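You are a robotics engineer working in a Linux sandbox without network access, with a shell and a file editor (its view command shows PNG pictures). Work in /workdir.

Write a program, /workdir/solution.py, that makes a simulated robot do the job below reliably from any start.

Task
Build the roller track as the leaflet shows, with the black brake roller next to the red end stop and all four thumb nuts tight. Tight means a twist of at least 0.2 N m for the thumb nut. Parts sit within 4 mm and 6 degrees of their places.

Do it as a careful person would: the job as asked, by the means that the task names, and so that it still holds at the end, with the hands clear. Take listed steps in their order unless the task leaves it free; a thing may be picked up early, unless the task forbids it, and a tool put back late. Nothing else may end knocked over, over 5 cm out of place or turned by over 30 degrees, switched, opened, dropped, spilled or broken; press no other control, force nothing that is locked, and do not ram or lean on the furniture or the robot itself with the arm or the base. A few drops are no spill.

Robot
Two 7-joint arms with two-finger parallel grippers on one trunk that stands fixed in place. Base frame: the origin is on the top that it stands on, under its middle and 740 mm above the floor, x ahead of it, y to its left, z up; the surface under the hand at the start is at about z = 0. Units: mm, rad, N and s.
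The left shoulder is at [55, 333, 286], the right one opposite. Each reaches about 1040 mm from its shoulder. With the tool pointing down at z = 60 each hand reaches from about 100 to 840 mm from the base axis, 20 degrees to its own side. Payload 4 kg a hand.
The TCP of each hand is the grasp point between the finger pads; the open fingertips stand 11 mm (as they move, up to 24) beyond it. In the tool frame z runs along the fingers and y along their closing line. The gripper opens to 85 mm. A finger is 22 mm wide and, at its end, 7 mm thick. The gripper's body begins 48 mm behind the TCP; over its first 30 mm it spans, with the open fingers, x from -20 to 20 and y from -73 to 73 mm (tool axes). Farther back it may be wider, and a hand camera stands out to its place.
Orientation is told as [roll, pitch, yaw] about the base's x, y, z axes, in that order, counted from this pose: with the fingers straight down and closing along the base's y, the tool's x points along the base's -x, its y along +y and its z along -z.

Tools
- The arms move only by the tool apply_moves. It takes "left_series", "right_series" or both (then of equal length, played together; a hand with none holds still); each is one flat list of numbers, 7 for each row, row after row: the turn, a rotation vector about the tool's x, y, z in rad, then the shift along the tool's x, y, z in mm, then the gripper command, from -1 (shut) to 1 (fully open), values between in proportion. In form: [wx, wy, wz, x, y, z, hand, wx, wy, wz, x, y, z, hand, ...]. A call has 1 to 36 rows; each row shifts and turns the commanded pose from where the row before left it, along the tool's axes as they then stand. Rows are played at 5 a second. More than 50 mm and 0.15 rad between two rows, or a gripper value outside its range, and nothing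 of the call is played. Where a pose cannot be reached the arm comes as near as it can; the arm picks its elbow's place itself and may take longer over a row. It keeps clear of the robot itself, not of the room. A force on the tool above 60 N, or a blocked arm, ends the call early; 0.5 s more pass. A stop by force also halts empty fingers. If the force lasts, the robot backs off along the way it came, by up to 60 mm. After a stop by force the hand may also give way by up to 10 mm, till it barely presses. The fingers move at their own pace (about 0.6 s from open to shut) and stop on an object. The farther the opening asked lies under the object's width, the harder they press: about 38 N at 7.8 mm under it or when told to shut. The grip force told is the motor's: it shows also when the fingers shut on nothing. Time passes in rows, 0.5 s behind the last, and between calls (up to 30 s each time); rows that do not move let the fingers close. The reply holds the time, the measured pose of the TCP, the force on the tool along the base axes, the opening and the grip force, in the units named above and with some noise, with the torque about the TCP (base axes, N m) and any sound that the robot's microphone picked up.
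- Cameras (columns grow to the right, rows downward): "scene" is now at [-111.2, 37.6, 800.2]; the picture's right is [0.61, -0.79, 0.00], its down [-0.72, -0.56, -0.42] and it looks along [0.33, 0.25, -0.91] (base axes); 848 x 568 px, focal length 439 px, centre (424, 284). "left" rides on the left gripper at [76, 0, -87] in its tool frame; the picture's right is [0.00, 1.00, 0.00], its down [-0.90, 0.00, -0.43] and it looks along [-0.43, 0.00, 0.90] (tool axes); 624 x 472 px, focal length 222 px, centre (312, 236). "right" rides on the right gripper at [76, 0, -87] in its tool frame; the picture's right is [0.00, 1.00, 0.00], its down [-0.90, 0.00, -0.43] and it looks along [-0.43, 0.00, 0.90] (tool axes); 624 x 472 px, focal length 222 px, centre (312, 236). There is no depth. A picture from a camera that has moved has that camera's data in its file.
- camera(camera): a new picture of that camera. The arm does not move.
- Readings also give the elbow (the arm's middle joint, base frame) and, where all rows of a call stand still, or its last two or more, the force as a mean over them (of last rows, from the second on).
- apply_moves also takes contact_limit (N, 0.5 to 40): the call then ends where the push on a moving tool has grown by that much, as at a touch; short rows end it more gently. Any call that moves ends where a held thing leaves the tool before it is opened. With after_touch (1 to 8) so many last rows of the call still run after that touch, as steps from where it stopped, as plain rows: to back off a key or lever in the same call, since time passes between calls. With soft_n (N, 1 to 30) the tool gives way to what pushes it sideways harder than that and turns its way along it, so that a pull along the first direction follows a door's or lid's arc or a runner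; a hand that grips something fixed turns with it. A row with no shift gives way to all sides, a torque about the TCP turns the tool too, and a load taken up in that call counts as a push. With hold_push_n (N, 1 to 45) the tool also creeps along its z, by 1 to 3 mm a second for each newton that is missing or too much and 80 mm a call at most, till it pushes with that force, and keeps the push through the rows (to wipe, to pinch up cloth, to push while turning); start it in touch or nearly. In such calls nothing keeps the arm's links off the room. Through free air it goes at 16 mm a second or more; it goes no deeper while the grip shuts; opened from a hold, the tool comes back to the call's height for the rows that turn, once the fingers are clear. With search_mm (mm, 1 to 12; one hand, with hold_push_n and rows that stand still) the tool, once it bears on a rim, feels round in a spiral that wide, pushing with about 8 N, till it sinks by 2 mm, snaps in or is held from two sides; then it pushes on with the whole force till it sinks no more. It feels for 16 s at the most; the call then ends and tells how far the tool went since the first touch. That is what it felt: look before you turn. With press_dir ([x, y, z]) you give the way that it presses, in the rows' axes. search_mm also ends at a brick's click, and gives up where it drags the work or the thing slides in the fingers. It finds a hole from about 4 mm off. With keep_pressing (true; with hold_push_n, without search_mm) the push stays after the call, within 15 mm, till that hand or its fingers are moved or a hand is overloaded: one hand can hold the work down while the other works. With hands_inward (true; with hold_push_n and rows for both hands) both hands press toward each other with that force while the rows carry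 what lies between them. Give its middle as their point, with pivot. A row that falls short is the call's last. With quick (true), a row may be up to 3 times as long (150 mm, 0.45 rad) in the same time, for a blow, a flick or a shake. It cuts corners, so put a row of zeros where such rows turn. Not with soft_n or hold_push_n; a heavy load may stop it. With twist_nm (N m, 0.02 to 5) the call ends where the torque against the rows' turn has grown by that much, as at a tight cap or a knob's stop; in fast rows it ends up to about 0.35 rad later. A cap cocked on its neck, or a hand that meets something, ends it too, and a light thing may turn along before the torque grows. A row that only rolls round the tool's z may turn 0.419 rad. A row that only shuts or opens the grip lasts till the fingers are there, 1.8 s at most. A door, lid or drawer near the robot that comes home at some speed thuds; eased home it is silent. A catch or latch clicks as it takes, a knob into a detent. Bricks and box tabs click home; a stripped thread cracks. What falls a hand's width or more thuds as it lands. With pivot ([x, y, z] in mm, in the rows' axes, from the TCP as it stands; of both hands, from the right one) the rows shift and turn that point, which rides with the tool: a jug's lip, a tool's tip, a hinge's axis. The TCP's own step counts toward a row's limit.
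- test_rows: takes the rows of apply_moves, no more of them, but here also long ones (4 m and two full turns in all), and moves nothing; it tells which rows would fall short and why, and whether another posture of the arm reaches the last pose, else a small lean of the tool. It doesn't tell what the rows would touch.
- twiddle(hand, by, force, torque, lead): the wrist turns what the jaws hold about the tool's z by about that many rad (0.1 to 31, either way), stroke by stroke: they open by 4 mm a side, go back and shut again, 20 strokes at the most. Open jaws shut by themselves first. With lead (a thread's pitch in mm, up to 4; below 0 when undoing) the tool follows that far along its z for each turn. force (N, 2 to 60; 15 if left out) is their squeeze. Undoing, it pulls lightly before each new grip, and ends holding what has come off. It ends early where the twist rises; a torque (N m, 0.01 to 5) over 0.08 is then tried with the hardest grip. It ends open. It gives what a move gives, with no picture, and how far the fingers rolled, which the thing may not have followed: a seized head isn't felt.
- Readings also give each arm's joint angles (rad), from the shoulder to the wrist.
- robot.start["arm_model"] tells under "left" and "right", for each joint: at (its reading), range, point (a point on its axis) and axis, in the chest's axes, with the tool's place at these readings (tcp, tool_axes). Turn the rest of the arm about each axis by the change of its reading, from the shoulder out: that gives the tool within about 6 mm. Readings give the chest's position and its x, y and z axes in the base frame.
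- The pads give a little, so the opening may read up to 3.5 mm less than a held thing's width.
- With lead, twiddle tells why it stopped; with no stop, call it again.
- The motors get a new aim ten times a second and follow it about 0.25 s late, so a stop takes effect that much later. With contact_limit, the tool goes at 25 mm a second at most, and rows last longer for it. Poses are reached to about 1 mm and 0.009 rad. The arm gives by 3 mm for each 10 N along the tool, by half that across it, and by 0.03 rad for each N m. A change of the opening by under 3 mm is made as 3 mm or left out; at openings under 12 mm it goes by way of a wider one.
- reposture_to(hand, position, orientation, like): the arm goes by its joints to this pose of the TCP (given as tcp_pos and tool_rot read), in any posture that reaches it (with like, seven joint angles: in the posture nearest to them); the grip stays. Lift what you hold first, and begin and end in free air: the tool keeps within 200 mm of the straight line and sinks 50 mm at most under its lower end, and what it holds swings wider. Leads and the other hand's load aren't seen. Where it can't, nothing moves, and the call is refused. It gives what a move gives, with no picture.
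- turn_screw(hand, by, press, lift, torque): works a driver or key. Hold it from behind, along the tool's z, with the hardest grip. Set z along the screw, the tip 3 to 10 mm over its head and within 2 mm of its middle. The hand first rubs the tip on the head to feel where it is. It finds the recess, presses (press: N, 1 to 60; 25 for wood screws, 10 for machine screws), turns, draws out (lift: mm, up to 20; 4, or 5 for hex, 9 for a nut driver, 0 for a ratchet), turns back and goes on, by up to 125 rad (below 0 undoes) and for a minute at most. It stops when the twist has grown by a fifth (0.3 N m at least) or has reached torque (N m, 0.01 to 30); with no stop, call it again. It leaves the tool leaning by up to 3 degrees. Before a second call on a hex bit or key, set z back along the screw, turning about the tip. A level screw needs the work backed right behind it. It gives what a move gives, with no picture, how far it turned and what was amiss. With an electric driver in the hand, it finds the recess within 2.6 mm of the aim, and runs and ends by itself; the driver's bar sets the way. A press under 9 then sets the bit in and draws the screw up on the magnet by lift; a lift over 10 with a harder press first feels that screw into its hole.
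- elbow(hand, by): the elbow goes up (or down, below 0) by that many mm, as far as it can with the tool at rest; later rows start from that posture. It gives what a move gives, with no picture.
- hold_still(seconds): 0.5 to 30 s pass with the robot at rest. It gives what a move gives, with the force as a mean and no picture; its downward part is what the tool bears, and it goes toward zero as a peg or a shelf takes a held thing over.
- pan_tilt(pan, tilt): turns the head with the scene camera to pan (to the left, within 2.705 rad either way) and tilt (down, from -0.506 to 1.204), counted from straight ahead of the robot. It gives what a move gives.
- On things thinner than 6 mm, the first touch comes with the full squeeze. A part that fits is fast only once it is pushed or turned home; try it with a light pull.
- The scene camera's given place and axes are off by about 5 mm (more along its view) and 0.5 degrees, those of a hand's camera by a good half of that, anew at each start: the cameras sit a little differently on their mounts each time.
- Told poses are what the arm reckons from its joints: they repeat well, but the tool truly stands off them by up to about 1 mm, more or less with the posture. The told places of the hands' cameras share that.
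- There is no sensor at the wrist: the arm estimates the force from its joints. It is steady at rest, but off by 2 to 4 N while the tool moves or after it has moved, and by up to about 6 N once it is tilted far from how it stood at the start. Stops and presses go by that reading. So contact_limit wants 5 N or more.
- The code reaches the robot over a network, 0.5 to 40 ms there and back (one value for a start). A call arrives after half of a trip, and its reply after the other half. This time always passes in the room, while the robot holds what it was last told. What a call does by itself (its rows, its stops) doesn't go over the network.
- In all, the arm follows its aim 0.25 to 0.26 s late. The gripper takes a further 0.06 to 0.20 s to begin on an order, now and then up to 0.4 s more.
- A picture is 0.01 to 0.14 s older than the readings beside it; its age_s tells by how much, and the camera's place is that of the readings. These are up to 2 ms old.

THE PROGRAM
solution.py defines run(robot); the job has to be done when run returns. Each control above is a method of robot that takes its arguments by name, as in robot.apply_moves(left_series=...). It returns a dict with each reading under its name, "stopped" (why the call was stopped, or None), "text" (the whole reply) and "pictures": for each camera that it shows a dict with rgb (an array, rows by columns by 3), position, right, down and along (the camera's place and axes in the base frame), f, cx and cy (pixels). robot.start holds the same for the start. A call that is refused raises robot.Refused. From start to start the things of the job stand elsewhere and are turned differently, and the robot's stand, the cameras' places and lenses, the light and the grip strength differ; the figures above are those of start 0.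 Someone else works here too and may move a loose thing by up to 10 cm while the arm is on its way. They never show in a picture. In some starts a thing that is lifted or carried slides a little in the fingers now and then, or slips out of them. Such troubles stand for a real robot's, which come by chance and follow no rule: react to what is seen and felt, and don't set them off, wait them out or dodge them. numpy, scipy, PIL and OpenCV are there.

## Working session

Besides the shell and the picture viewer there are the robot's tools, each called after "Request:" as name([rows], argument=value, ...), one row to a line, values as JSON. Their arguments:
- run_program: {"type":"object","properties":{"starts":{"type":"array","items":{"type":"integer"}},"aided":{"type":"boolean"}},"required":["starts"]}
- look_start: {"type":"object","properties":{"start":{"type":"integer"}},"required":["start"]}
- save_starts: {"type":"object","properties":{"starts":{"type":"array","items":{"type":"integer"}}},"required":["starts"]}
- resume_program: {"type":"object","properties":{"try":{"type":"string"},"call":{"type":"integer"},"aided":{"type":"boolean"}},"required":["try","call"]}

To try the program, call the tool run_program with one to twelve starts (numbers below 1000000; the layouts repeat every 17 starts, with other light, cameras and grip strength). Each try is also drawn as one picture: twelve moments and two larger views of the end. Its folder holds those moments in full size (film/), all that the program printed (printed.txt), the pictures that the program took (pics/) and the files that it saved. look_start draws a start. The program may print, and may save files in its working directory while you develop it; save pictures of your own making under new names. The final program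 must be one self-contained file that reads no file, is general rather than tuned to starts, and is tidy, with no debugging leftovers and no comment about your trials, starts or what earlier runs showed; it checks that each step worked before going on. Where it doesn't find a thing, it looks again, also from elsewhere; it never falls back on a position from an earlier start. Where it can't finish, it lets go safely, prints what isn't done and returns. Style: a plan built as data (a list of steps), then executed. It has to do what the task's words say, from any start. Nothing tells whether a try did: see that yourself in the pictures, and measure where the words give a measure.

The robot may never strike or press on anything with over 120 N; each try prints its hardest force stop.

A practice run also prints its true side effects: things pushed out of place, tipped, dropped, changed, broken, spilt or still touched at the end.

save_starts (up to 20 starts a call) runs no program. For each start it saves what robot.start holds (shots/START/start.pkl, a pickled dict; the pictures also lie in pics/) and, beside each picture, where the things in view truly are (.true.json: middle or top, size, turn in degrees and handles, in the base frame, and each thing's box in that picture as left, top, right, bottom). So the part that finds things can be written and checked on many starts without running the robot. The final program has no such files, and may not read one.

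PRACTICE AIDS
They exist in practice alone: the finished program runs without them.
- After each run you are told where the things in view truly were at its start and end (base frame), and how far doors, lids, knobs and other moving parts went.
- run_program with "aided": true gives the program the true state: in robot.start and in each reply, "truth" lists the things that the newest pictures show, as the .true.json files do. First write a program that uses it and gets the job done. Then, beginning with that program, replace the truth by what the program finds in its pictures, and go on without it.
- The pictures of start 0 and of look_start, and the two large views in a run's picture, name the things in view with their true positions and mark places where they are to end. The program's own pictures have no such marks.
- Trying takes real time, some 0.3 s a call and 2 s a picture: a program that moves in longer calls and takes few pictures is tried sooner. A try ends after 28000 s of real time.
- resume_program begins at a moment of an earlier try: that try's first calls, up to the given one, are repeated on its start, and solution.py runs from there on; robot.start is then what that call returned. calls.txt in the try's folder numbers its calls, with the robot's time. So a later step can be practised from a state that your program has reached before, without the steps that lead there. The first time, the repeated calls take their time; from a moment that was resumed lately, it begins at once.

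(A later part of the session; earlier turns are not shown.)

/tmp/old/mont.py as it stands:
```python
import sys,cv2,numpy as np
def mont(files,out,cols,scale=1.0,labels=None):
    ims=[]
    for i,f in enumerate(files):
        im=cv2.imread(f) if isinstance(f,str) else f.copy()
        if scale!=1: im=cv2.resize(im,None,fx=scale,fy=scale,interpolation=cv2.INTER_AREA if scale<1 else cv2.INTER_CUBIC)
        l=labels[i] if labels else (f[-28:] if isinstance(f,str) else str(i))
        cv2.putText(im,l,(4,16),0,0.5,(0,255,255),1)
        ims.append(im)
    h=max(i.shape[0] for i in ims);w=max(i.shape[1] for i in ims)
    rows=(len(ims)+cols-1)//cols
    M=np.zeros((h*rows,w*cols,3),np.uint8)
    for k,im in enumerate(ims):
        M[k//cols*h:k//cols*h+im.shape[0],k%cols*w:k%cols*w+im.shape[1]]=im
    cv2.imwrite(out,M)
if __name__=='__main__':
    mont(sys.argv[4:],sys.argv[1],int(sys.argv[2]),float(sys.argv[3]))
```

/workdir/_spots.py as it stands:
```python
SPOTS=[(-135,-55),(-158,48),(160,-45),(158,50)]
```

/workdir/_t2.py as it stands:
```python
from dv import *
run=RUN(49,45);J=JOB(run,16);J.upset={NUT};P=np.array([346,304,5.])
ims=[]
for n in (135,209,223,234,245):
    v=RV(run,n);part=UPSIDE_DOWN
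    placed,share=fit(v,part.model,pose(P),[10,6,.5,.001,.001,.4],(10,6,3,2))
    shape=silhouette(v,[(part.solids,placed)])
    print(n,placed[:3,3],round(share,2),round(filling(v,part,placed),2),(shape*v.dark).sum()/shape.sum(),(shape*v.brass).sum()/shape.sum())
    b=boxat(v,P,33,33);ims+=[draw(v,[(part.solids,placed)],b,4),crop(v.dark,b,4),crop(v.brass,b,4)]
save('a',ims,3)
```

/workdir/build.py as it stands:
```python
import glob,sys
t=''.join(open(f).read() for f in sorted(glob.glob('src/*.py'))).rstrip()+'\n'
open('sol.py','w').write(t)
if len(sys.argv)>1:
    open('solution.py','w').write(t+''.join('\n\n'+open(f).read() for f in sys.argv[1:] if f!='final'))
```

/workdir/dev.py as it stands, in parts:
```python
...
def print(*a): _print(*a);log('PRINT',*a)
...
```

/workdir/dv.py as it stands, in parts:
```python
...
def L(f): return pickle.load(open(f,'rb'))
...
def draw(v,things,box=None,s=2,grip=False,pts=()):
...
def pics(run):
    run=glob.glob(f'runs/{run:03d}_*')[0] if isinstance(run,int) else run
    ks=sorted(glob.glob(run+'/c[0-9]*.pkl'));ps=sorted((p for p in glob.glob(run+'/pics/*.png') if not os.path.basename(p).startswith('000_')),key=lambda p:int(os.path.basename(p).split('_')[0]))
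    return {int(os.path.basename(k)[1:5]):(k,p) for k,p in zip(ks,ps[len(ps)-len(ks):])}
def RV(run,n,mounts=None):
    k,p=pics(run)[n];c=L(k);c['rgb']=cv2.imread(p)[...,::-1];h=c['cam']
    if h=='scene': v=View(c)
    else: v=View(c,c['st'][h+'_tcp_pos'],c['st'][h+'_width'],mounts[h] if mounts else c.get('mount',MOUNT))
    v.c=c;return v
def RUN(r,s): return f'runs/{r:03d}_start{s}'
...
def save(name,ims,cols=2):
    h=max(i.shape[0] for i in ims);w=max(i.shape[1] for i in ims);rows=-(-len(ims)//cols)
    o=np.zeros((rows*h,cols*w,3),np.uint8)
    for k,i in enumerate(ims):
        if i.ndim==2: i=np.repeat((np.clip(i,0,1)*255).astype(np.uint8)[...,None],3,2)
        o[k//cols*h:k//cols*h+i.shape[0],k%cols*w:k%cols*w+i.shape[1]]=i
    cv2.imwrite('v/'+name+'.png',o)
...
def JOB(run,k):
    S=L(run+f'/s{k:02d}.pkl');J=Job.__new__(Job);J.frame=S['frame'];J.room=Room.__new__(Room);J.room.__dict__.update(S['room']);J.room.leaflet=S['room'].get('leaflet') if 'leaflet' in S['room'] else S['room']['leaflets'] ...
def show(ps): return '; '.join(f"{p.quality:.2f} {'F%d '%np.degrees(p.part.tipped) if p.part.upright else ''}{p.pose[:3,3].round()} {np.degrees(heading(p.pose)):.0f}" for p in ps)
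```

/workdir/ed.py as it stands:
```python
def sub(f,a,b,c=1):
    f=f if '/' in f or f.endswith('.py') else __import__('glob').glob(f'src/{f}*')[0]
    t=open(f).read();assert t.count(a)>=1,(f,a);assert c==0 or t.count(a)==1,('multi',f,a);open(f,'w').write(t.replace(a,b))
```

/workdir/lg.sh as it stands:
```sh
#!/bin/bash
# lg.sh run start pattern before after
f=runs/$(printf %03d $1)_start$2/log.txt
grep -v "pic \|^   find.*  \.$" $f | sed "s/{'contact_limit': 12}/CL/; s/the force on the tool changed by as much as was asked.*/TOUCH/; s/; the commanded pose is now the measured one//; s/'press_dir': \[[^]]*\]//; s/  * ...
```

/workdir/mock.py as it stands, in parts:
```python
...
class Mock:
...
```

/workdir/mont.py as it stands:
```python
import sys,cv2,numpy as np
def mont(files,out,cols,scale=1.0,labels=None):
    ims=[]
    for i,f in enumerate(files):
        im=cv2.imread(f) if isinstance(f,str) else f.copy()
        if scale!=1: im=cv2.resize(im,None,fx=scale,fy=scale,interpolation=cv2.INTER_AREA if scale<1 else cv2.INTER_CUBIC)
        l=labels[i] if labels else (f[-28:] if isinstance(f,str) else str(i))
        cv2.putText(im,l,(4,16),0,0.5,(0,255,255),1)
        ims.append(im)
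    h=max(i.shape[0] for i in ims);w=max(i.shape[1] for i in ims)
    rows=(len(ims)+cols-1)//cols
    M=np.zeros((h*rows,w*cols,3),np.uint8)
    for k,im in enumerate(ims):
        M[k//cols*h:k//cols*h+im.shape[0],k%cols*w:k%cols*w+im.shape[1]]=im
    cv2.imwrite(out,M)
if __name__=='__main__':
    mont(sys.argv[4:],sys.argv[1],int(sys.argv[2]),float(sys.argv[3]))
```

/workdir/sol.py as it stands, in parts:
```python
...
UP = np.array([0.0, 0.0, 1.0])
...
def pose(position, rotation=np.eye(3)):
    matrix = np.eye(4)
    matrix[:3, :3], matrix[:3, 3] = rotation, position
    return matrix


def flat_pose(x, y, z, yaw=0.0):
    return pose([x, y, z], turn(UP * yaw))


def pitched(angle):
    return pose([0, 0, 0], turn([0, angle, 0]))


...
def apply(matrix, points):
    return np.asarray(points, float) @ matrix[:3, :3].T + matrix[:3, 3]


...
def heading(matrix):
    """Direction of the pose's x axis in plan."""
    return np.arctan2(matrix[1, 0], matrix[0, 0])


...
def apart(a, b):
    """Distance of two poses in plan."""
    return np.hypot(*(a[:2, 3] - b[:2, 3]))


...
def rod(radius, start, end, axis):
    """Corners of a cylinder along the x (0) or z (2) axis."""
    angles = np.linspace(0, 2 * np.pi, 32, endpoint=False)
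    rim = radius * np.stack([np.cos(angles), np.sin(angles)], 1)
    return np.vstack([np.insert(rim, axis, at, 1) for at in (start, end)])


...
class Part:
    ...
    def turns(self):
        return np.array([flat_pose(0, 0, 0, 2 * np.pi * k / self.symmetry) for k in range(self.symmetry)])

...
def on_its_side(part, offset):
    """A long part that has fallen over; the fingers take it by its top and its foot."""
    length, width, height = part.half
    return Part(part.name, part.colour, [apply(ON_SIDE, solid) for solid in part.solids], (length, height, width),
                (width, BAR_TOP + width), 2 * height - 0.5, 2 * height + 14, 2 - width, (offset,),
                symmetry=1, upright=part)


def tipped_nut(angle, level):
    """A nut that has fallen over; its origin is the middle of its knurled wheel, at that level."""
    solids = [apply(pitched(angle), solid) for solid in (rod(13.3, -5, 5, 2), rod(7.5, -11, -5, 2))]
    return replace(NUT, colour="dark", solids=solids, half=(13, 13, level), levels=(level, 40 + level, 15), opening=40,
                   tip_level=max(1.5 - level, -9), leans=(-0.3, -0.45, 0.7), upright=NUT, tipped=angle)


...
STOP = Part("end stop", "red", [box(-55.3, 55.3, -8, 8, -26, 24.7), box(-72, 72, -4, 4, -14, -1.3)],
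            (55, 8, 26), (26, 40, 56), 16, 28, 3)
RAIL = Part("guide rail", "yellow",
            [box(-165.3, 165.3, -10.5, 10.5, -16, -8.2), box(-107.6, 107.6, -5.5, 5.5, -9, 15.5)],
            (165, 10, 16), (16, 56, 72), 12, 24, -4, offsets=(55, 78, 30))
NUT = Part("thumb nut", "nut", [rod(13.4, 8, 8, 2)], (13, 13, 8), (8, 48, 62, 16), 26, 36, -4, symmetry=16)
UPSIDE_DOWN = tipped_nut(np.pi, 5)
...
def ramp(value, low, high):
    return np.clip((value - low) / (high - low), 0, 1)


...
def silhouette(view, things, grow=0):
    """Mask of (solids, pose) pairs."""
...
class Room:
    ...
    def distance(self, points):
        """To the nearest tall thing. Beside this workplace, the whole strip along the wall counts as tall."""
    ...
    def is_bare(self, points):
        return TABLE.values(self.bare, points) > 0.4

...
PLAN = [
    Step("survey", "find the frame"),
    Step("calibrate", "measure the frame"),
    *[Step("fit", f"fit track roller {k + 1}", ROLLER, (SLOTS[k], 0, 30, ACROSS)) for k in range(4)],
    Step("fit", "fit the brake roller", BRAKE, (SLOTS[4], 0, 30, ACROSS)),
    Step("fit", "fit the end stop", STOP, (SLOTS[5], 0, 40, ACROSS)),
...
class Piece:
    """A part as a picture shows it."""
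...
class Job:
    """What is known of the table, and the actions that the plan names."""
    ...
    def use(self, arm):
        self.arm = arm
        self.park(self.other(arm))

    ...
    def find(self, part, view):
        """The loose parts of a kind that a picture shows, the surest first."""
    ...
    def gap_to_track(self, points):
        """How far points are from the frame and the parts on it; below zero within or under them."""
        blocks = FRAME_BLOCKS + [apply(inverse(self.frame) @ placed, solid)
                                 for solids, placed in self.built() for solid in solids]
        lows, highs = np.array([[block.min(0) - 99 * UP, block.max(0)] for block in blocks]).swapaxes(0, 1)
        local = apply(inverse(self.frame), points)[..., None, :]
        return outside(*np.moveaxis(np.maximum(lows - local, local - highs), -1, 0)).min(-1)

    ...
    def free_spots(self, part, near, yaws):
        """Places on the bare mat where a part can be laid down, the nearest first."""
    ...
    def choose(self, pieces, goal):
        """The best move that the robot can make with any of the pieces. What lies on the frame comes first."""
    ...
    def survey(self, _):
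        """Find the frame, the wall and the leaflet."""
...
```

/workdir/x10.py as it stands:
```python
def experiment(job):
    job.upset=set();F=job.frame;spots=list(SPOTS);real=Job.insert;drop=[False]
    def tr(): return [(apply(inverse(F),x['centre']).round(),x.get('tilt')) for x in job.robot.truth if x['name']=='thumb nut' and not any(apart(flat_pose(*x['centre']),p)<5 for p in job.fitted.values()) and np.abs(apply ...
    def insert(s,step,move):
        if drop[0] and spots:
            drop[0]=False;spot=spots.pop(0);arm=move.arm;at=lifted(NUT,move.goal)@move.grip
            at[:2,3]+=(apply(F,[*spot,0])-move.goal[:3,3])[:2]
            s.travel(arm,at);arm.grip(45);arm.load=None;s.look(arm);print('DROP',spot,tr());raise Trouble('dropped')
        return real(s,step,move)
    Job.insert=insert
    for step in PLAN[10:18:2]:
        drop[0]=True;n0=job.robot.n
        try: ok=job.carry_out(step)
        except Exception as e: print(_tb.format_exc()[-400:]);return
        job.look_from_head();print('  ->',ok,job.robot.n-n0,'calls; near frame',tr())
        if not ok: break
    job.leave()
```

```bash
cd /workdir; W=170 ./lg.sh 50 45 '== 12' 0 22; grep -n "pic" runs/050_start45/log.txt | sed -n 8,22p | tr '\n' ' '; cat > _t.py <<'E'
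from dv import *
run=RUN(50,45);J=JOB(run,12);J.upset={NUT};P=np.array([63,-101,8.])
ims=[];k=0
for n in pics(run):
    if n<38 or n>52: continue
    v=RV(run,n)
    f=J.find(NUT,v)
    print(k,n,v.camera[:3,3].round(),show([p for k in v.found for p in v.found[k] if apart(p.pose,pose(P))<30]));k+=1
    ims+=[draw(v,[(NUT.solids,pose(P))],None,1,True)]
save('a',ims[:6],2)
E
python3 _t.py
```

```text
== 12 fit thumb nut 2 call 38 t=244.4 cpu=2
 find thumb nut 0.84 [ 63.2 -101. 8. -0.1 0. ] err [ 0.2 -0. 0. ]; 0.82 [ 157.8 -234.5 8. -0.2 -0. ] err [ 0.8 -0.5 -0. ]; 0.77 [ 185.4 -290. 8. -0.1 -0. ] err [0.4 0. 0.
 choose left -1.21 [ 63.2 -101. 8. 157.4 -0. ] lean -0.2 off -4 relay False sweep False
 [40 l 12 t=249.3] [ 66.9 -102.9 108.6] w 35.6 0.1 F [ 0.7 -1. 0.2] Tz -0.05 q [ 1.1 0.7 -0.5 -1.2] 
 [42 l 4 t=250.7] [110.4 -1.5 123.2] w 35.6 0.1 F [-0.1 -2.7 0.6] Tz -0.11 q [ 0.8 0.5 -0.6 -1.1] 
 [44 l 4 t=252.0] [ 67.1 -103.1 108.7] w 35.6 0.0 F [-0.7 -0.6 -0.1] Tz -0.06 q [ 1.1 0.7 -0.5 -1.2] 
 [46 l 13 t=256.4] [ 306.6 -240.6 213.6] w 85.2 0.1 F [ 0.1 -0.7 1.6] Tz 0.03 q [ 0.9 0.7 -0.2 -2.2] 
 find thumb nut 0.77 [ 63.9 -101. 8. 0.2 0. ] err [ 0.9 0. -0. ]; 0.62 FALLEN90 [ 160. -233.2 13.3 -144.2 -0. ] err [3. 0.8 5.3]; 0.60 FALLEN90 [ 187.6 -287.8 13.3 -138. 
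 choose left -0.99 [ 63.9 -101. 8. 157.7 -0. ] lean -0.2 off -4 relay False sweep False
 [49 l 13 t=261.7] [ 67.5 -102.8 108.8] w 36.3 0.1 F [ 1. -1.1 0.6] Tz -0.07 q [ 1.1 0.7 -0.5 -1.2] 
 [51 l 4 t=263.1] [110.6 -1. 123.3] w 36.3 0.0 F [-0.5 -1.7 0.6] Tz -0.07 q [ 0.8 0.5 -0.6 -1.1] 
 [53 l 4 t=264.4] [ 67.9 -103.8 108.7] w 36.3 0.1 F [-1. -0.8 0.1] Tz -0.08 q [ 1.1 0.7 -0.5 -1.2] 
 [54 l 20 t=269.2] [377.3 449.3 213.3] w 84.9 0.2 F [ 1. -3.5 -0.2] Tz 0.01 q [-0.2 0.2 0.2 -1.4] 
 [56 l 31 t=276.5] [306.6 69.2 213.6] w 84.9 0.1 F [ 0. -0.6 0.7] Tz -0.16 q [ 0.2 0.3 -0.8 1.1] 
 [58 l 9 t=279.1] [ 111.3 -151.1 214.7] w 84.9 0.0 F [-0.5 -1.4 0.9] Tz 0.14 q [ 0.9 0.5 -0.7 0.3] 
 find thumb nut 0.60 [ 185.9 -290.1 8. 0.1 0. ] err [ 0.9 -0.1 0. ]; 0.50 [ 63.3 -101.5 8. 0. -0. ] err [ 0.3 -0.5 0. ]; 0.45 [ 158.2 -234.9 8. 0. 0. ] err [ 1.2 -0.9 0. 
 choose left -0.25 [ 185.9 -290.1 8. 67.6 0. ] lean 0.4 off 7 relay False sweep False
 [61 l 8 t=282.2] [ 188.3 -284.5 108.7] w 36.0 0.2 F [ 1.5 -1.2 1.1] Tz -0.01 q [ 0.9 0.9 -0.6 0.5] 
 [63 l 4 t=283.6] [ 288.9 -326.8 122.6] w 36.0 0.0 F [ 0.7 0.4 -0.2] Tz 0.11 q [ 0.8 1. -0.7 0.7] 
 [65 l 4 t=284.9] [ 188.1 -283.5 107.7] w 36.0 0.1 F [ 1.1 -0.8 0.9] Tz 0.1 q [ 0.9 0.9 -0.6 0.5] 
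 find thumb nut 0.82 [ 185.4 -289.6 8. -0. 0. ] err [ 0.4 0.4 -0. ] .
 choose left -0.97 [ 185.4 -289.6 8. 67.5 -0. ] lean 0.4 off 7 relay False sweep False
 [67 l 2 t=286.3] [ 187.8 -284.7 53.6] w 36.0 0.0 F [ 0.5 -0.8 1.3] Tz 0.09 q [ 0.9 0.9 -0.6 0.5] 
31:   [23 pic left] 38:   [29 pic left] 41:   [31 pic left] 49:   [37 pic left] 51:   [38 pic scene] 62:   [41 pic left] 64:   [43 pic left] 68:   [45 pic scene] 71:   [47 pic left] 75:   [50 pic left] 77:   [52 pic left] 81:   [55 pic left] 84:   [57 pic left] 87:   [59 pic left] 91:   [62 pic left] 0 38 [-101.   10.  799.] 0.06 [ 64. -99.   8.] -0; 0.13 F90 [  61. -101.   13.] -150; 0.09 F90 [  64. -100.   13.] 95; 0.00 F180 [  65. -100.    5.] -3; 0.00 F180 [  65. -100.    5.] -3
1 41 [ 153. -139.  182.] 0.18 F180 [  60. -101.    5.] 29
2 43 [196. -37. 197.] 0.77 [  63. -101.    8.] -0; 0.56 F90 [  65. -100.   13.] -146; 0.58 F90 [  65. -100.   13.] -144; 0.00 F180 [  59. -103.    5.] 1; 0.00 F180 [  59. -103.    5.] -1
3 45 [-101.   10.  799.] 0.10 [ 64. -99.   8.] -0; 0.14 F90 [  62. -100.   13.] -154; 0.15 F90 [  61. -100.   13.] -152; 0.00 F180 [  65. -100.    5.] -3; 0.00 F180 [  65. -100.    5.] -3
4 47 [ 345. -145.  272.] 0.77 [  64. -101.    8.] 0; 0.61 F90 [  67. -102.   13.] 177; 0.61 F90 [  67. -102.   13.] 177; 0.00 F180 [  58. -100.    5.] 4; 0.00 F180 [  58. -100.    5.] 5
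5 50 [ 154. -138.  182.] 0.22 F180 [  60. -101.    5.] 0
6 52 [197. -36. 197.] 0.77 [  63. -102.    8.] -0; 0.59 F90 [  65. -101.   13.] -146; 0.59 F90 [  65. -101.   13.] -146; 0.00 F180 [  59. -104.    5.] -2; 0.00 F180 [  59. -104.    5.] -6
```

View /workdir/v/a.png

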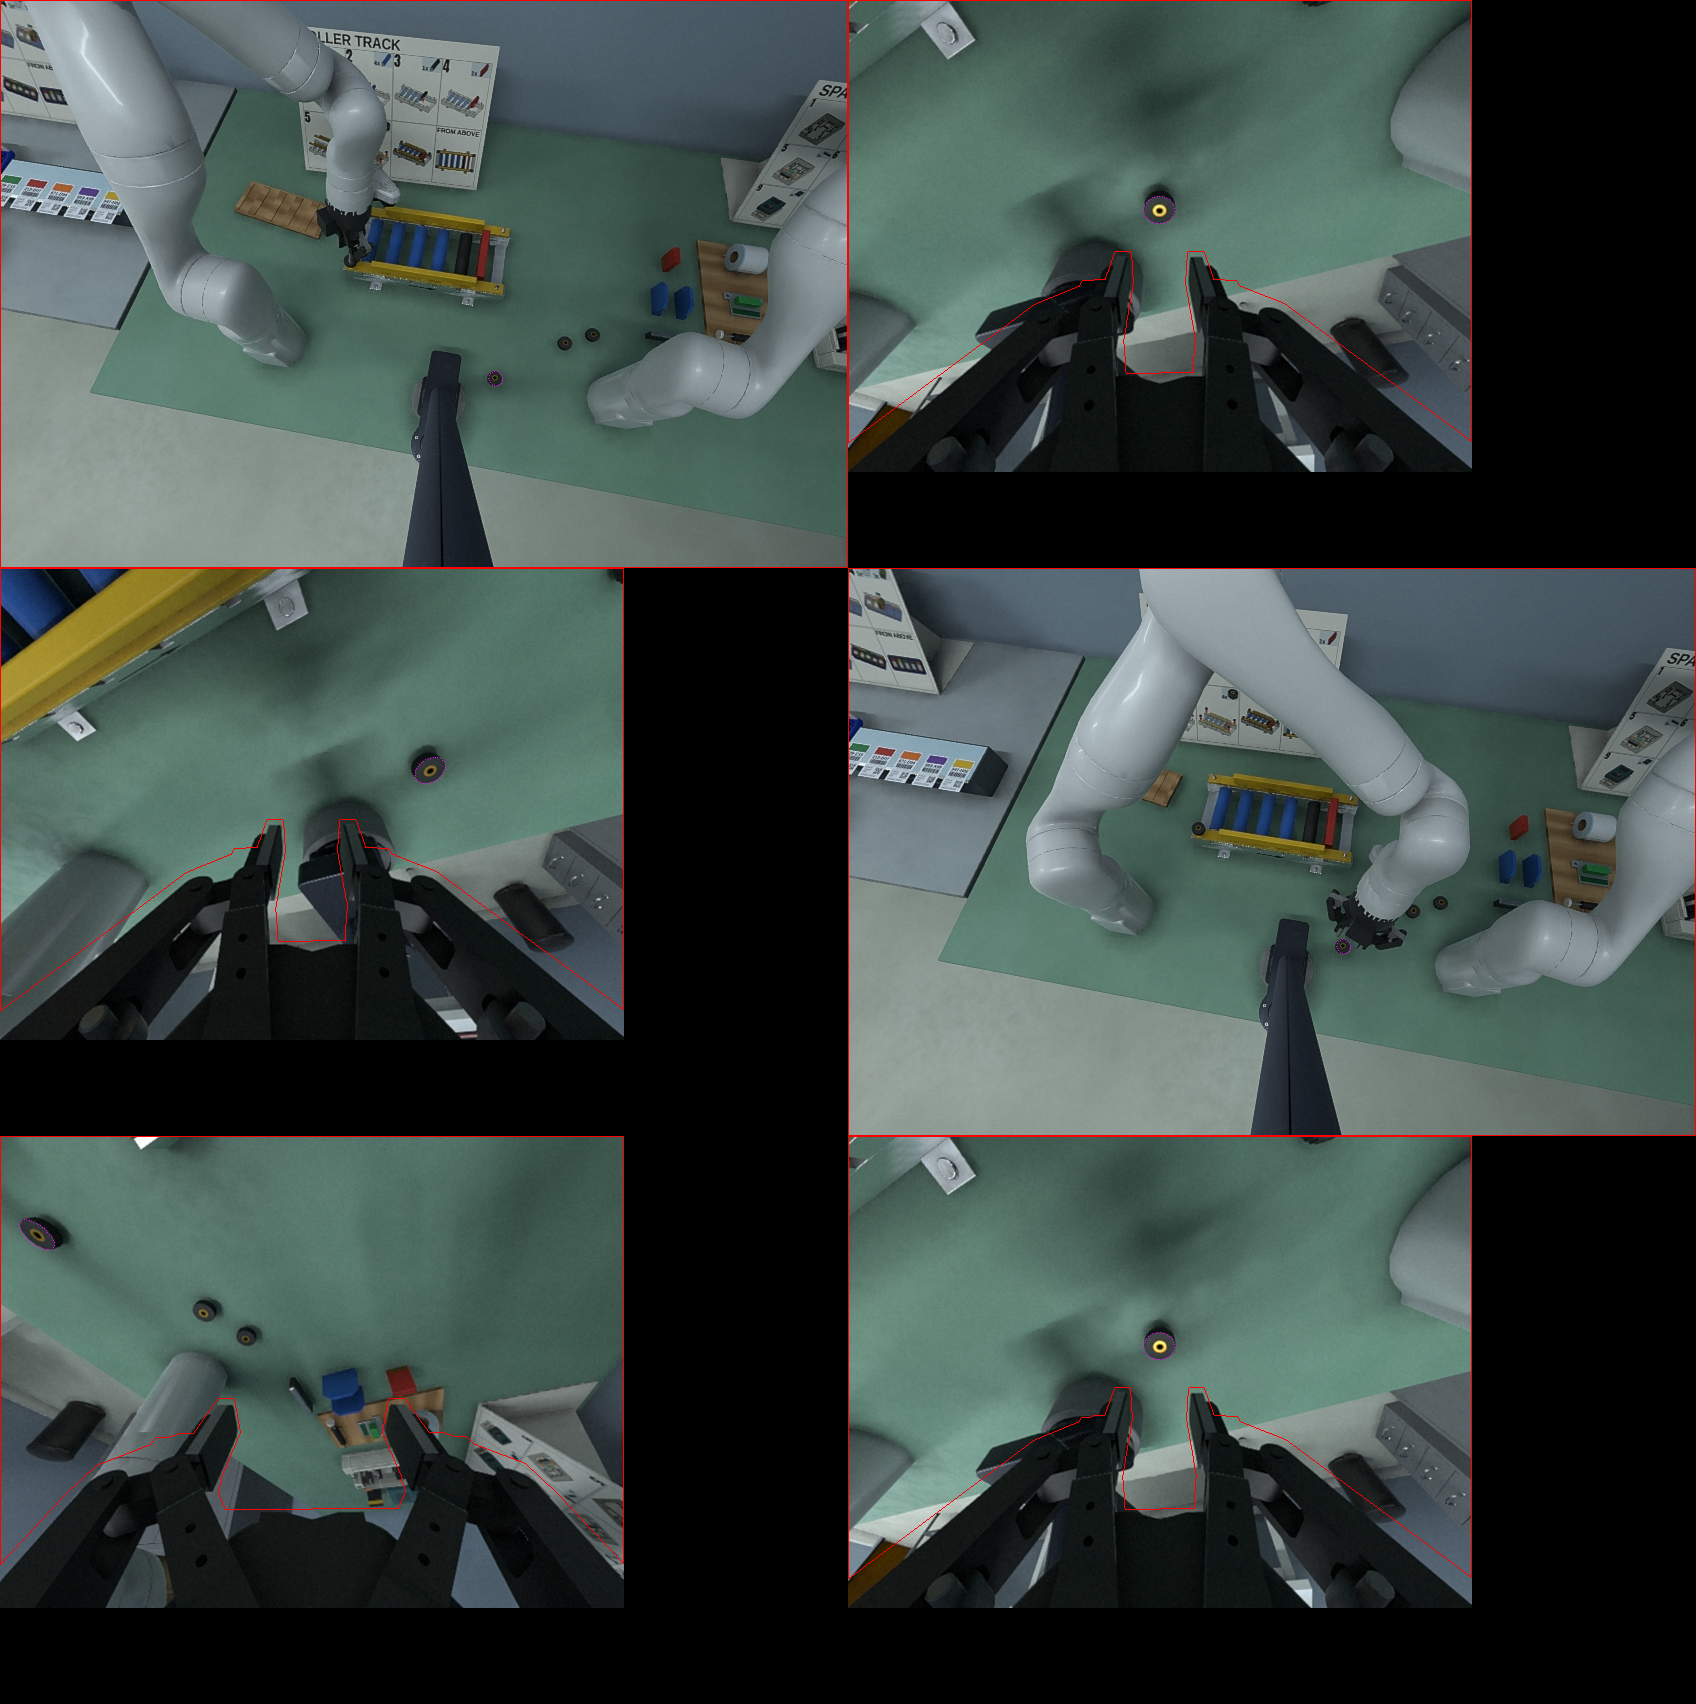

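```bash
cd /workdir; python3 - <<'E'
from ed import sub
sub('20','''np.ones((11, 11))), np.ones((15, 15)))''','''np.ones((23, 23))), np.ones((27, 27)))''')
sub('20','''Small spots only: wood and the rails have much the same hue.''','''Small spots only: wood has much the same hue.''')
E
python3 build.py; python3 _t.py; python3 _t2.py; cat > t17.py <<'E'
from dv import *
from multiprocessing import Pool
def one(run):
    o=[];P=pics(run);c0=L(run+'/s10.pkl')['call'];tot=0
    for n in P:
        if n<c0: continue
        v=RV(run,n)
        red,blue,light=v.tones;raw=ramp(blue-0.3*ramp(light,0.3,0.7),0.02,-0.2)*ramp(red,0.15,0.3)
        for x in v.c['truth'] or []:
            if x['name']=='thumb nut':
                m=silhouette(v,[([rod(5.5,8,8,2)],pose(x['centre']))])*v.free
                if (m*raw).sum()>4:
                    tot+=1;r=(m*v.brass).sum()/(m*raw).sum()
                    if r<.97: o.append((run[5:],n,x['centre'],round(float(r),2),int(m.sum())))
    return o,tot
if __name__=='__main__':
    R=Pool(2).map(one,sorted(glob.glob('runs/03[57]_*')+glob.glob('runs/041_*')))
    print(sum(r[1] for r in R))
    for r in R:
        for x in r[0]: print(*x)
E
python3 t17.py | head -30
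```

```text
0 38 [-101.   10.  799.] 0.06 [ 64. -99.   8.] -0; 0.13 F90 [  61. -101.   13.] -150; 0.09 F90 [  64. -100.   13.] 95; 0.00 F180 [  65. -100.    5.] -3; 0.00 F180 [  65. -100.    5.] -3
1 41 [ 153. -139.  182.] 0.76 [  63. -102.    8.] 0; 0.47 F90 [  65. -103.   13.] 140; 0.43 F90 [  65. -103.   13.] 105; 0.00 F180 [  60. -100.    5.] -2; 0.00 F180 [  60. -101.    5.] -37
2 43 [196. -37. 197.] 0.77 [  63. -101.    8.] -0; 0.56 F90 [  65. -100.   13.] -146; 0.58 F90 [  65. -100.   13.] -144; 0.00 F180 [  59. -103.    5.] 1; 0.00 F180 [  59. -103.    5.] -1
3 45 [-101.   10.  799.] 0.10 [ 64. -99.   8.] -0; 0.14 F90 [  62. -100.   13.] -154; 0.15 F90 [  61. -100.   13.] -152; 0.00 F180 [  65. -100.    5.] -3; 0.00 F180 [  65. -100.    5.] -3
4 47 [ 345. -145.  272.] 0.77 [  64. -101.    8.] 0; 0.61 F90 [  67. -102.   13.] 177; 0.61 F90 [  67. -102.   13.] 177; 0.00 F180 [  58. -100.    5.] 4; 0.00 F180 [  58. -100.    5.] 5
5 50 [ 154. -138.  182.] 0.76 [  63. -102.    8.] 0; 0.45 F90 [  65. -103.   13.] 107; 0.45 F90 [  65. -103.   13.] 172; 0.00 F180 [  60. -101.    5.] 22; 0.00 F180 [  60. -101.    5.] -24
6 52 [197. -36. 197.] 0.77 [  63. -102.    8.] -0; 0.59 F90 [  65. -101.   13.] -146; 0.59 F90 [  65. -101.   13.] -146; 0.00 F180 [  59. -104.    5.] -2; 0.00 F180 [  59. -104.    5.] -6
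135 [345.84 303.92   5.03] 0.6 0.86 0.8682805 0.0
209 [345.5  303.29   5.01] 0.51 0.75 0.7569473 0.0
223 [346.46 305.12   5.09] 0.6 0.95 0.9496633 0.0
234 [346.57 304.79   5.04] 0.37 0.98 0.9823374 0.0
245 [346.2  304.84   5.07] 0.54 0.92 0.9460962 0.0073602484
1380
041_start45 263 [348.0, -95.0, 16.0] 0.63 105
```

```bash
cd /workdir; python3 - <<'E'
from ed import sub
sub('60','''key=lambda move: move.cost)[:12]:''','''key=lambda move: move.cost)[:30]:''')
E
python3 build.py; echo 'SPOTS=[(-158,48),(-135,-55),(158,50),(160,-45)]' > _spots.py; python3 res.py 41 45 10 x10.py _spots.py; rm -rf runs/049_start45/pics runs/050_start45/pics.bak
```

```text
resume at call 171
```

Request:
resume_program(try="041_start45", call=171, aided=true)

```text
start 45: the program ran to its end; ended at 1231 s after 692 calls; force stops 0; side effects: none; picture: runs/051_start45/film.png
truly, at the start (base frame, mm): track roller middle [382.0, 505.0, 22.0], turned 80.0 degrees; track roller middle [375.0, 463.0, 22.0], turned 80.0 degrees; track roller middle [360.0, 378.0, 22.0], turned 80.0 degrees; track roller middle [353.0, 336.0, 22.0], turned 80.0 degrees; brake roller middle [368.0, 426.0, 22.0], turned 80.0 degrees; end stop middle [393.0, -277.0, 26.0], turned -87.0 degrees; guide rail middle [345.0, -145.0, 16.0], turned -5.0 degrees; guide rail middle [379.0, -211.0, 16.0], turned 2.0 degrees; thumb nut middle [63.0, -101.0, 8.0], turned -158.0 degrees; thumb nut middle [71.0, -208.0, 8.0], turned -167.0 degrees; thumb nut middle [157.0, -234.0, 8.0], turned 103.0 degrees; thumb nut middle [185.0, -290.0, 8.0], turned -103.0 degrees; roller rest middle [368.0, 423.0, 6.0], turned -100.0 degrees; leaflet middle [592.0, 201.0, 133.0], turned -88.0 degrees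; yellow route label middle [266.0, 756.0, 75.0], turned -90.0 degrees
truly, at the end (base frame, mm): track roller middle [304.0, 95.0, 30.0], turned 90.0 degrees; track roller middle [306.0, 45.0, 30.0], turned 90.0 degrees; track roller middle [306.0, 144.0, 30.0], turned 90.0 degrees; track roller middle [306.0, 196.0, 30.0], turned 90.0 degrees; brake roller middle [305.0, -5.0, 30.0], turned 90.0 degrees; end stop middle [305.0, -45.0, 40.0], turned -90.0 degrees; guide rail middle [237.0, 70.0, 56.0], turned -90.0 degrees; guide rail middle [373.0, 70.0, 56.0], turned 90.0 degrees; thumb nut middle [237.0, 222.0, 62.0], turned 105.0 degrees; thumb nut middle [318.0, 167.0, 8.0], turned -51.0 degrees; thumb nut middle [373.0, 222.0, 62.0], turned 145.0 degrees; purple route label middle [266.0, 817.0, 75.0], turned -90.0 degrees; narrow label roll middle [405.0, -605.0, 37.0], turned 0.0 degrees; print head middle [305.0, -605.0, 19.0], turned -90.0 degrees; platen roller middle [229.0, -603.0, 17.0], turned 0.0 degrees; parts board middle [330.0, -605.0, 6.0], turned -90.0 degrees
DROP (-158, 48) [(array([-180.,  -10.,   14.]), 150)]
fit thumb nut 1: dropped
  -> True 70 calls; near frame []
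DROP (-135, -55) [(array([-96.,  13.,   8.]), 2)]
fit thumb nut 2: dropped
  -> True 39 calls; near frame [(array([-96.,  13.,   8.]), 0)]
fit thumb nut 3: no thumb nut found within reach
fit thumb nut 3: no thumb nut found within reach
fit thumb nut 3: no thumb nut found within reach
fit thumb nut 3: no thumb nut found within reach
fit thumb nut 3: no thumb nut found within reach
fit thumb nut 3: no thumb nut found within reach
  -> False 581 calls; near frame [(array([-96.,  13.,   8.]), 0)]
```

```bash
cd /workdir; f=runs/051_start45/log.txt; grep "==\|PRINT\|find thumb nut 0\|choose" $f | sed 's/  */ /g' | cut -c1-150 | sed -n 1,60p; python3 - <<'E'
from dv import *
run=RUN(51,45);last=None
for n,(k,p) in pics(run).items():
    c=L(k);t=sorted(tuple(x['centre']) for x in c['truth'] or [] if x['name']=='thumb nut')
    if n<150 and t!=last: print(n,c['cam'],t)
    last=t
E
```

```text
== 10 fit thumb nut 1 call 1 t=0 cpu=0
 find thumb nut 0.83 [ 61.5 -101.5 7.9 0.3 0. ] err [-1.5 -0.5 -0.1] .
 choose left -1.01 [ 61.5 -101.5 7.9 157.8 -0. ] lean -0.2 off -4 relay False sweep False
 find thumb nut 0.82 [ 70.7 -208. 8. -0.3 0. ] err [-0.3 0. -0. ]; 0.76 [ 63.1 -101.5 8. 0.2 0. ] err [ 0.1 -0.5 0. ] .
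 choose left -0.97 [ 63.1 -101.5 8. 157.7 -0. ] lean -0.2 off -4 relay False sweep False
PRINT DROP (-158, 48) [(array([-180., -10., 14.]), 150)]
PRINT fit thumb nut 1: dropped
 find thumb nut 0.61 FALLEN180 [294.4 256.5 5. -1.9 0. ] err [-0.6 0.5 -3. ] .
 choose FALLEN180 left 0.75 [294.4 256.5 5. -1.9 0. ] lean 0.1 off 5 relay False sweep True
 find thumb nut 0.67 FALLEN180 [294.9 256.4 5.2 8.2 0. ] err [-0.1 0.4 -2.8] .
 choose FALLEN180 left 0.46 [294.9 256.4 5.2 8.2 0. ] lean 0.1 off -0 relay False sweep True
 find thumb nut 0.66 FALLEN180 [295.3 295. 5. 1.7 0. ] err [ 0.3 0. -3. ] .
 choose FALLEN180 left 4.46 [295.3 295. 5. 69.2 0. ] lean 0.7 off 12 relay True sweep False
 find thumb nut 0.77 FALLEN180 [295.9 294.9 4.9 13.5 0. ] err [ 0.9 -0.1 -3.1] .
 choose FALLEN180 left 4.90 [295.9 294.9 4.9 81. -0. ] lean 0.7 off 12 relay True sweep False
 find thumb nut 0.75 FALLEN90 [ 216.1 511.8 13.5 -122.4 -0. ] err [-0.9 -1.2 0.5] .
 choose none
 find thumb nut 0.82 [ 70.7 -208. 8. -0.3 0. ] err [-0.3 0. -0. ] .
 choose left -0.52 [ 70.7 -208. 8. -135.3 -0. ] lean -0.4 off -7 relay False sweep False
 find thumb nut 0.90 [ 157.8 -234.5 8.4 -0.4 0. ] err [ 0.8 -0.5 0.4]; 0.86 [ 71.1 -207.8 7.9 0.2 0. ] err [ 0.1 0.2 -0.1]; 0.84 [ 185.4 -289.6 8.6 -0
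 choose left -1.19 [ 71.1 -207.8 7.9 -134.8 -0. ] lean -0.4 off -7 relay False sweep False
PRINT -> True 70 calls; near frame []
== 12 fit thumb nut 2 call 71 t=295.2 cpu=11
 find thumb nut 0.90 [ 157.8 -234.5 8.4 -0.4 0. ] err [ 0.8 -0.5 0.4]; 0.84 [ 185.4 -289.6 8.6 -0.2 0. ] err [0.4 0.4 0.6] .
 choose left -1.19 [ 157.8 -234.5 8.4 -135.4 -0. ] lean -0.2 off -4 relay False sweep False
 find thumb nut 0.87 [ 157.7 -234.1 8. -0.1 0. ] err [ 0.7 -0.1 0. ]; 0.84 [ 185.3 -289.4 8.1 0.1 0. ] err [0.3 0.6 0.1] .
 choose left -1.33 [ 157.7 -234.1 8. -135.1 -0. ] lean -0.2 off -4 relay False sweep False
PRINT DROP (-135, -55) [(array([-96., 13., 8.]), 2)]
PRINT fit thumb nut 2: dropped
 find thumb nut 0.84 [ 185.3 -289.4 8.1 0.1 0. ] err [0.3 0.6 0.1] .
 choose left -0.85 [ 185.3 -289.4 8.1 -157.4 -0. ] lean -0.2 off -4 relay False sweep False
 find thumb nut 0.82 [ 185.4 -289.6 8.3 0.4 0. ] err [0.4 0.4 0.3] .
 choose left -1.06 [ 185.4 -289.6 8.3 -157.1 -0. ] lean -0.2 off -4 relay False sweep False
PRINT -> True 39 calls; near frame [(array([-96., 13., 8.]), 0)]
== 14 fit thumb nut 3 call 110 t=340.6 cpu=16
 find thumb nut 0.31 [317.8 167.3 8. -0. -0. ] err [-0.2 0.3 0. ] .
 choose left -2.77 [317.8 167.3 8. 90. 0. ] lean -0.0 off 0 relay False sweep False
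 find thumb nut 0.67 FALLEN90 [ 215.8 511.3 13.3 -120.3 0. ] err [-1.2 -1.7 0.3] .
 choose none
 find thumb nut 0.66 FALLEN90 [ 216.3 510.7 13.3 -120.1 -0. ] err [-0.7 -2.3 0.3] .
 choose none
 find thumb nut 0.78 FALLEN90 [ 216.6 511.7 13.3 -120.8 -0. ] err [-0.4 -1.3 0.3] .
 choose none
 choose FALLEN180 left -2.78 [257.4 226. 13. -90.1 0. ] lean -0.0 off 2 relay False sweep True
 find thumb nut 0.64 [317.7 166.9 8. 0.4 0. ] err [-0.3 -0.1 0. ]; 0.47 FALLEN90 [ 216.6 510.1 13.3 -121.1 -0. ] err [-0.4 -2.9 0.3] .
 choose left -4.03 [317.7 166.9 8. 90.4 -0. ] lean -0.0 off 0 relay False sweep False
 choose FALLEN180 left -2.06 [305.4 225.9 13. -90.1 0. ] lean 0.0 off 2 relay False sweep True
 find thumb nut 0.55 [317.7 167.2 8. 0.1 0. ] err [-0.3 0.2 0. ] .
 choose left -3.79 [317.7 167.2 8. 90.1 -0. ] lean -0.0 off 0 relay False sweep False
 choose none
 choose FALLEN180 left -2.87 [257. -84. 13. -90.1 0. ] lean -0.0 off -15 relay False sweep True
 choose FALLEN180 left -2.95 [305. -84.1 13. -90.1 0. ] lean -0.0 off -15 relay False sweep True
 choose FALLEN180 left -2.95 [353. -84.1 13. -90.1 0. ] lean 0.0 off -15 relay False sweep True
PRINT fit thumb nut 3: no thumb nut found within reach
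 find thumb nut 0.70 FALLEN90 [ 216.3 511.2 13.3 -118.9 0. ] err [-0.7 -1.8 0.3] .
 choose none
 find thumb nut 0.65 FALLEN90 [ 216.4 510.4 13.3 -119.6 0. ] err [-0.6 -2.6 0.3] .
 choose none
 find thumb nut 0.78 FALLEN90 [ 216.1 511.2 13.3 -119.1 -0. ] err [-0.9 -1.8 0.3] .
 choose none
1 left [(63.0, -101.0, 8.0), (71.0, -208.0, 8.0), (157.0, -234.0, 8.0), (185.0, -290.0, 8.0)]
12 left [(71.0, -208.0, 8.0), (157.0, -234.0, 8.0), (185.0, -290.0, 8.0), (295.0, 251.0, 14.0)]
15 left [(71.0, -208.0, 8.0), (157.0, -234.0, 8.0), (185.0, -290.0, 8.0), (295.0, 256.0, 8.0)]
32 left [(71.0, -208.0, 8.0), (157.0, -234.0, 8.0), (185.0, -290.0, 8.0), (295.0, 295.0, 8.0)]
47 left [(71.0, -208.0, 8.0), (157.0, -234.0, 8.0), (185.0, -290.0, 8.0), (216.0, 510.0, 92.0)]
51 left [(71.0, -208.0, 8.0), (157.0, -234.0, 8.0), (185.0, -290.0, 8.0), (217.0, 513.0, 13.0)]
63 left [(71.0, -207.0, 8.0), (157.0, -234.0, 8.0), (185.0, -290.0, 8.0), (217.0, 513.0, 13.0)]
65 left [(157.0, -234.0, 8.0), (185.0, -290.0, 8.0), (217.0, 513.0, 13.0), (222.0, 238.0, 94.0)]
70 left [(157.0, -234.0, 8.0), (185.0, -290.0, 8.0), (217.0, 513.0, 13.0), (237.0, 222.0, 62.0)]
74 left [(157.0, -234.0, 8.0), (185.0, -290.0, 8.0), (237.0, 222.0, 62.0)]
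86 left [(185.0, -290.0, 8.0), (237.0, 222.0, 62.0), (318.0, 167.0, 8.0)]
89 left [(185.0, -290.0, 8.0), (217.0, 513.0, 13.0), (237.0, 222.0, 62.0), (318.0, 167.0, 8.0)]
92 left [(185.0, -290.0, 8.0), (237.0, 222.0, 62.0), (318.0, 167.0, 8.0)]
103 left [(237.0, 222.0, 62.0), (318.0, 167.0, 8.0), (374.0, 243.0, 93.0)]
109 left [(237.0, 222.0, 62.0), (318.0, 167.0, 8.0), (373.0, 222.0, 62.0)]
110 scene [(217.0, 513.0, 13.0), (237.0, 222.0, 62.0), (318.0, 167.0, 8.0), (373.0, 222.0, 62.0)]
```

```bash
cd /workdir; python3 - <<'E'
from ed import sub
sub('60','''    def rightings(self, part, lying, _):
        """Ways to set a fallen nut down again, turned toward upright."""
        moves = []
        for spot in islice(self.free_spots(part, lying[:3, 3], [0.0]), 0, 40, 8):
            for yaw in np.arange(0, 2 * np.pi, np.pi / 3):
                goal = flat_pose(*spot[:2, 3], 12, yaw) @ pitched(-min(part.tipped, 1.25))
                for move in self.moves(part, lying, goal, turns=part.turns[:1]):
                    overhang = self.room.overhang(move.lying @ move.grip) + self.room.overhang(goal @ move.grip)
                    moves.append(replace(move, cost=move.cost + 3 * overhang, relay=True))
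        return moves
''','''    def tiltings(self, part, lying, spot, tilt=1.25):
        """Ways to lay a fallen nut on a spot, turned toward upright by an angle. The leaning hand needs room."""
        goal = flat_pose(*spot[:2, 3], 12 if tilt else part.levels[0], heading(spot)) @ pitched(-tilt)
        for move in self.moves(part, lying, goal, turns=part.turns[:1]):
            overhang = self.room.overhang(move.lying @ move.grip) + self.room.overhang(goal @ move.grip)
            yield replace(move, cost=move.cost + 3 * overhang, relay=True)

    def rightings(self, part, lying, _):
        """Ways to turn a fallen nut toward upright, or to take it to where that can be done."""
        moves = []
        for spot in islice(self.free_spots(part, lying[:3, 3], [0.0]), 0, 72, 12):
            for yaw, tilt in product(np.arange(0, 2 * np.pi, np.pi / 3), (1.25, 0)):
                there, onward = list(self.tiltings(part, lying, spot @ flat_pose(0, 0, 0, yaw), tilt)), 0.0
                if there and (part is UPSIDE_DOWN or not tilt):
                    then = ON_ITS_RIM if tilt else part
                    laid = flat_pose(*spot[:2, 3], then.levels[0], yaw)
                    onward = min((move.cost for move in self.tiltings(then, laid, laid)), default=np.inf)
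                moves += [replace(move, cost=move.cost + onward / 2 + 3 * (not tilt)) for move in there]
        return [move for move in moves if np.isfinite(move.cost)]
''')
sub('15','''FALLEN = [on_its_side(STOP, 30), on_its_side(RAIL, 55), UPSIDE_DOWN, replace(tipped_nut(np.pi / 2, 13.3), symmetry=1)]''','''ON_ITS_RIM = replace(tipped_nut(np.pi / 2, 13.3), symmetry=1)
FALLEN = [on_its_side(STOP, 30), on_its_side(RAIL, 55), UPSIDE_DOWN, ON_ITS_RIM]''')
E
python3 build.py; cat > t18.py <<'E'
import sys;sys.argv=['x','99999'] if 0 else sys.argv
src=open('mock.py').read().split('for n in map')[0];exec(src)
rng=np.random.default_rng(int(sys.argv[1]))
from collections import Counter
C=Counter()
for n in map(int,sys.argv[2:]):
    r=Mock(n);J=Job(r);r.job=J;J.survey(None);J.room.bare=np.maximum(J.room.bare,0)
    for a in J.arms: J.use(a)
    J.fitted={s:J.frame@flat_pose(*s.seat) for s in PLAN[2:10]}
    for k in range(8):
        while True:
            p=apply(J.frame,[rng.uniform(-420,420),rng.uniform(-260,260),0])
            if J.room.is_bare(p+rod(14,0,0,2)).all() and J.room.distance(p+UP*8)>16 and J.gap_to_track(p+UP*8)>14: break
        part=(UPSIDE_DOWN,ON_ITS_RIM,NUT)[k%3];P=flat_pose(*p[:2],part.levels[0],rng.uniform(0,6.3));o=[f'{n} {p[:2].round()} d{J.room.distance(p+UP*8):.0f} {np.degrees(part.tipped):.0f}'];t0=time.time()
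        for _ in range(6):
            m=J.choose([Piece(part,P,.7)],J.frame@flat_pose(*PLAN[10].seat))
            if m is None: o.append('NONE');break
            if m.sweep: o.append('sweep');break
            if not m.relay: o.append('ok');break
            tilt=m.goal[2,2]<.9
            part=part if not tilt else ON_ITS_RIM if part is UPSIDE_DOWN else NUT
            P=flat_pose(*m.goal[:2,3],part.levels[0],heading(m.goal));o.append(f'{m.arm.name[0]}{m.cost+2.1:.1f}>{np.degrees(part.tipped):.0f}')
        C[o[-1] if o[-1] in('ok','NONE','sweep') else 'loop']+=1;print(*o,f'{time.time()-t0:.0f}s',flush=True)
print(C)
E
(python3 t18.py 1 0 1 2 3 > /tmp/a.txt &  python3 t18.py 2 4 11 14 15 > /tmp/b.txt; wait; cat /tmp/a.txt /tmp/b.txt)
```

```text
0 [533. 667.] d65 180 l4.6>90 l2.0>0 ok 4s
0 [470. 432.] d53 90 l3.3>0 ok 2s
0 [320. 155.] d197 0 ok 0s
0 [110. 407.] d40 180 l5.6>90 l2.1>0 ok 4s
0 [176. 617.] d258 90 l9.7>90 l1.8>0 ok 4s
0 [292. 552.] d221 0 ok 0s
0 [417. -20.] d227 180 l5.3>90 l2.7>0 ok 5s
0 [124. 555.] d182 90 l2.2>0 ok 2s
1 [ 104. -141.] d115 180 r4.4>90 r2.7>0 ok 4s
1 [377. 240.] d173 90 r2.5>0 ok 2s
1 [ 179. -206.] d120 0 ok 0s
1 [489. 223.] d103 180 l3.0>90 l1.4>0 ok 4s
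1 [ 289. -444.] d204 90 r7.0>90 r2.6>0 ok 4s
1 [380. 286.] d205 0 ok 0s
1 [376. 111.] d128 180 l3.7>90 l1.3>0 ok 4s
1 [394. 271.] d185 90 l1.4>0 ok 2s
2 [172. 129.] d152 180 r7.3>90 l3.9>0 ok 4s
2 [473. 631.] d45 90 l2.0>0 ok 2s
2 [137. 103.] d109 0 ok 0s
2 [180. 679.] d287 180 l3.8>90 l1.2>0 ok 4s
2 [421. 364.] d59 90 l5.0>0 ok 2s
2 [465. 153.] d33 0 ok 0s
2 [146. 227.] d82 180 l7.0>90 l2.4>0 ok 4s
2 [178. 480.] d138 90 l3.0>0 ok 2s
3 [107. -94.] d80 180 l7.3>180 l5.3>90 r3.3>0 ok 6s
3 [ 418. -213.] d66 90 r2.3>0 ok 2s
3 [203. 254.] d111 0 ok 0s
3 [ 451. -159.] d22 180 r9.4>180 r5.1>90 r2.4>0 ok 6s
3 [294. 427.] d201 90 l3.0>0 ok 2s
3 [303. 381.] d196 0 ok 0s
3 [440. 244.] d72 180 l8.8>180 l3.1>90 l1.5>0 ok 6s
3 [542. 367.] d124 90 l3.8>0 ok 2s
Counter({'ok': 32})
4 [203. 620.] d247 180 l3.8>90 l1.1>0 ok 5s
4 [191. 794.] d274 90 l1.9>0 ok 3s
4 [126. 368.] d24 0 NONE 2s
4 [228. 683.] d222 180 l3.1>90 l1.2>0 ok 4s
4 [451.  91.] d188 90 l4.3>0 ok 2s
4 [293.  64.] d235 0 ok 0s
4 [102. 750.] d344 180 l2.9>90 l1.2>0 ok 5s
4 [402.  97.] d195 90 l4.7>0 ok 2s
11 [ 359. -249.] d258 180 r4.5>90 r1.4>0 ok 4s
11 [ 348. -318.] d236 90 r2.1>0 ok 2s
11 [142. 158.] d138 0 ok 0s
11 [  47. -159.] d108 180 r5.8>90 r2.6>0 ok 4s
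11 [470. 492.] d80 90 l2.2>0 ok 2s
11 [551. 452.] d36 0 ok 0s
11 [ 65. 233.] d46 180 r5.3>90 r2.6>0 ok 4s
11 [269. 324.] d157 90 r8.4>90 r2.4>0 ok 4s
14 [ 299. -306.] d188 180 r6.1>90 r2.3>0 ok 4s
14 [ 428. -594.] d401 90 r1.7>0 ok 2s
14 [444. -96.] d73 0 ok 0s
14 [ 636. -264.] d118 180 r5.6>90 r1.2>0 ok 4s
14 [386. -15.] d60 90 r2.8>0 ok 2s
14 [442. -78.] d63 0 ok 0s
14 [ 426. -603.] d405 180 r3.7>90 r1.5>0 ok 5s
14 [ 421. -115.] d101 90 r3.9>0 ok 2s
15 [ 250. -258.] d151 180 r6.7>90 r1.3>0 ok 4s
15 [162. 295.] d56 90 NONE 3s
15 [399. -16.] d54 0 ok 0s
15 [48. 87.] d40 180 l9.6>90 l2.7>0 ok 4s
15 [ 432. -482.] d349 90 r4.0>0 ok 3s
15 [ 75. -99.] d63 0 ok 0s
15 [ 434. -550.] d382 180 r3.8>90 r1.5>0 ok 5s
15 [ 630. -316.] d184 90 r2.2>0 ok 2s
Counter({'ok': 30, 'NONE': 2})
```

```bash
cd /workdir; rm -rf runs/01[35]_*/pics runs/029_*/pics runs/050_start45/pics; python3 build.py dev.py; cp -r src src_052
```

```text
(no output)
```

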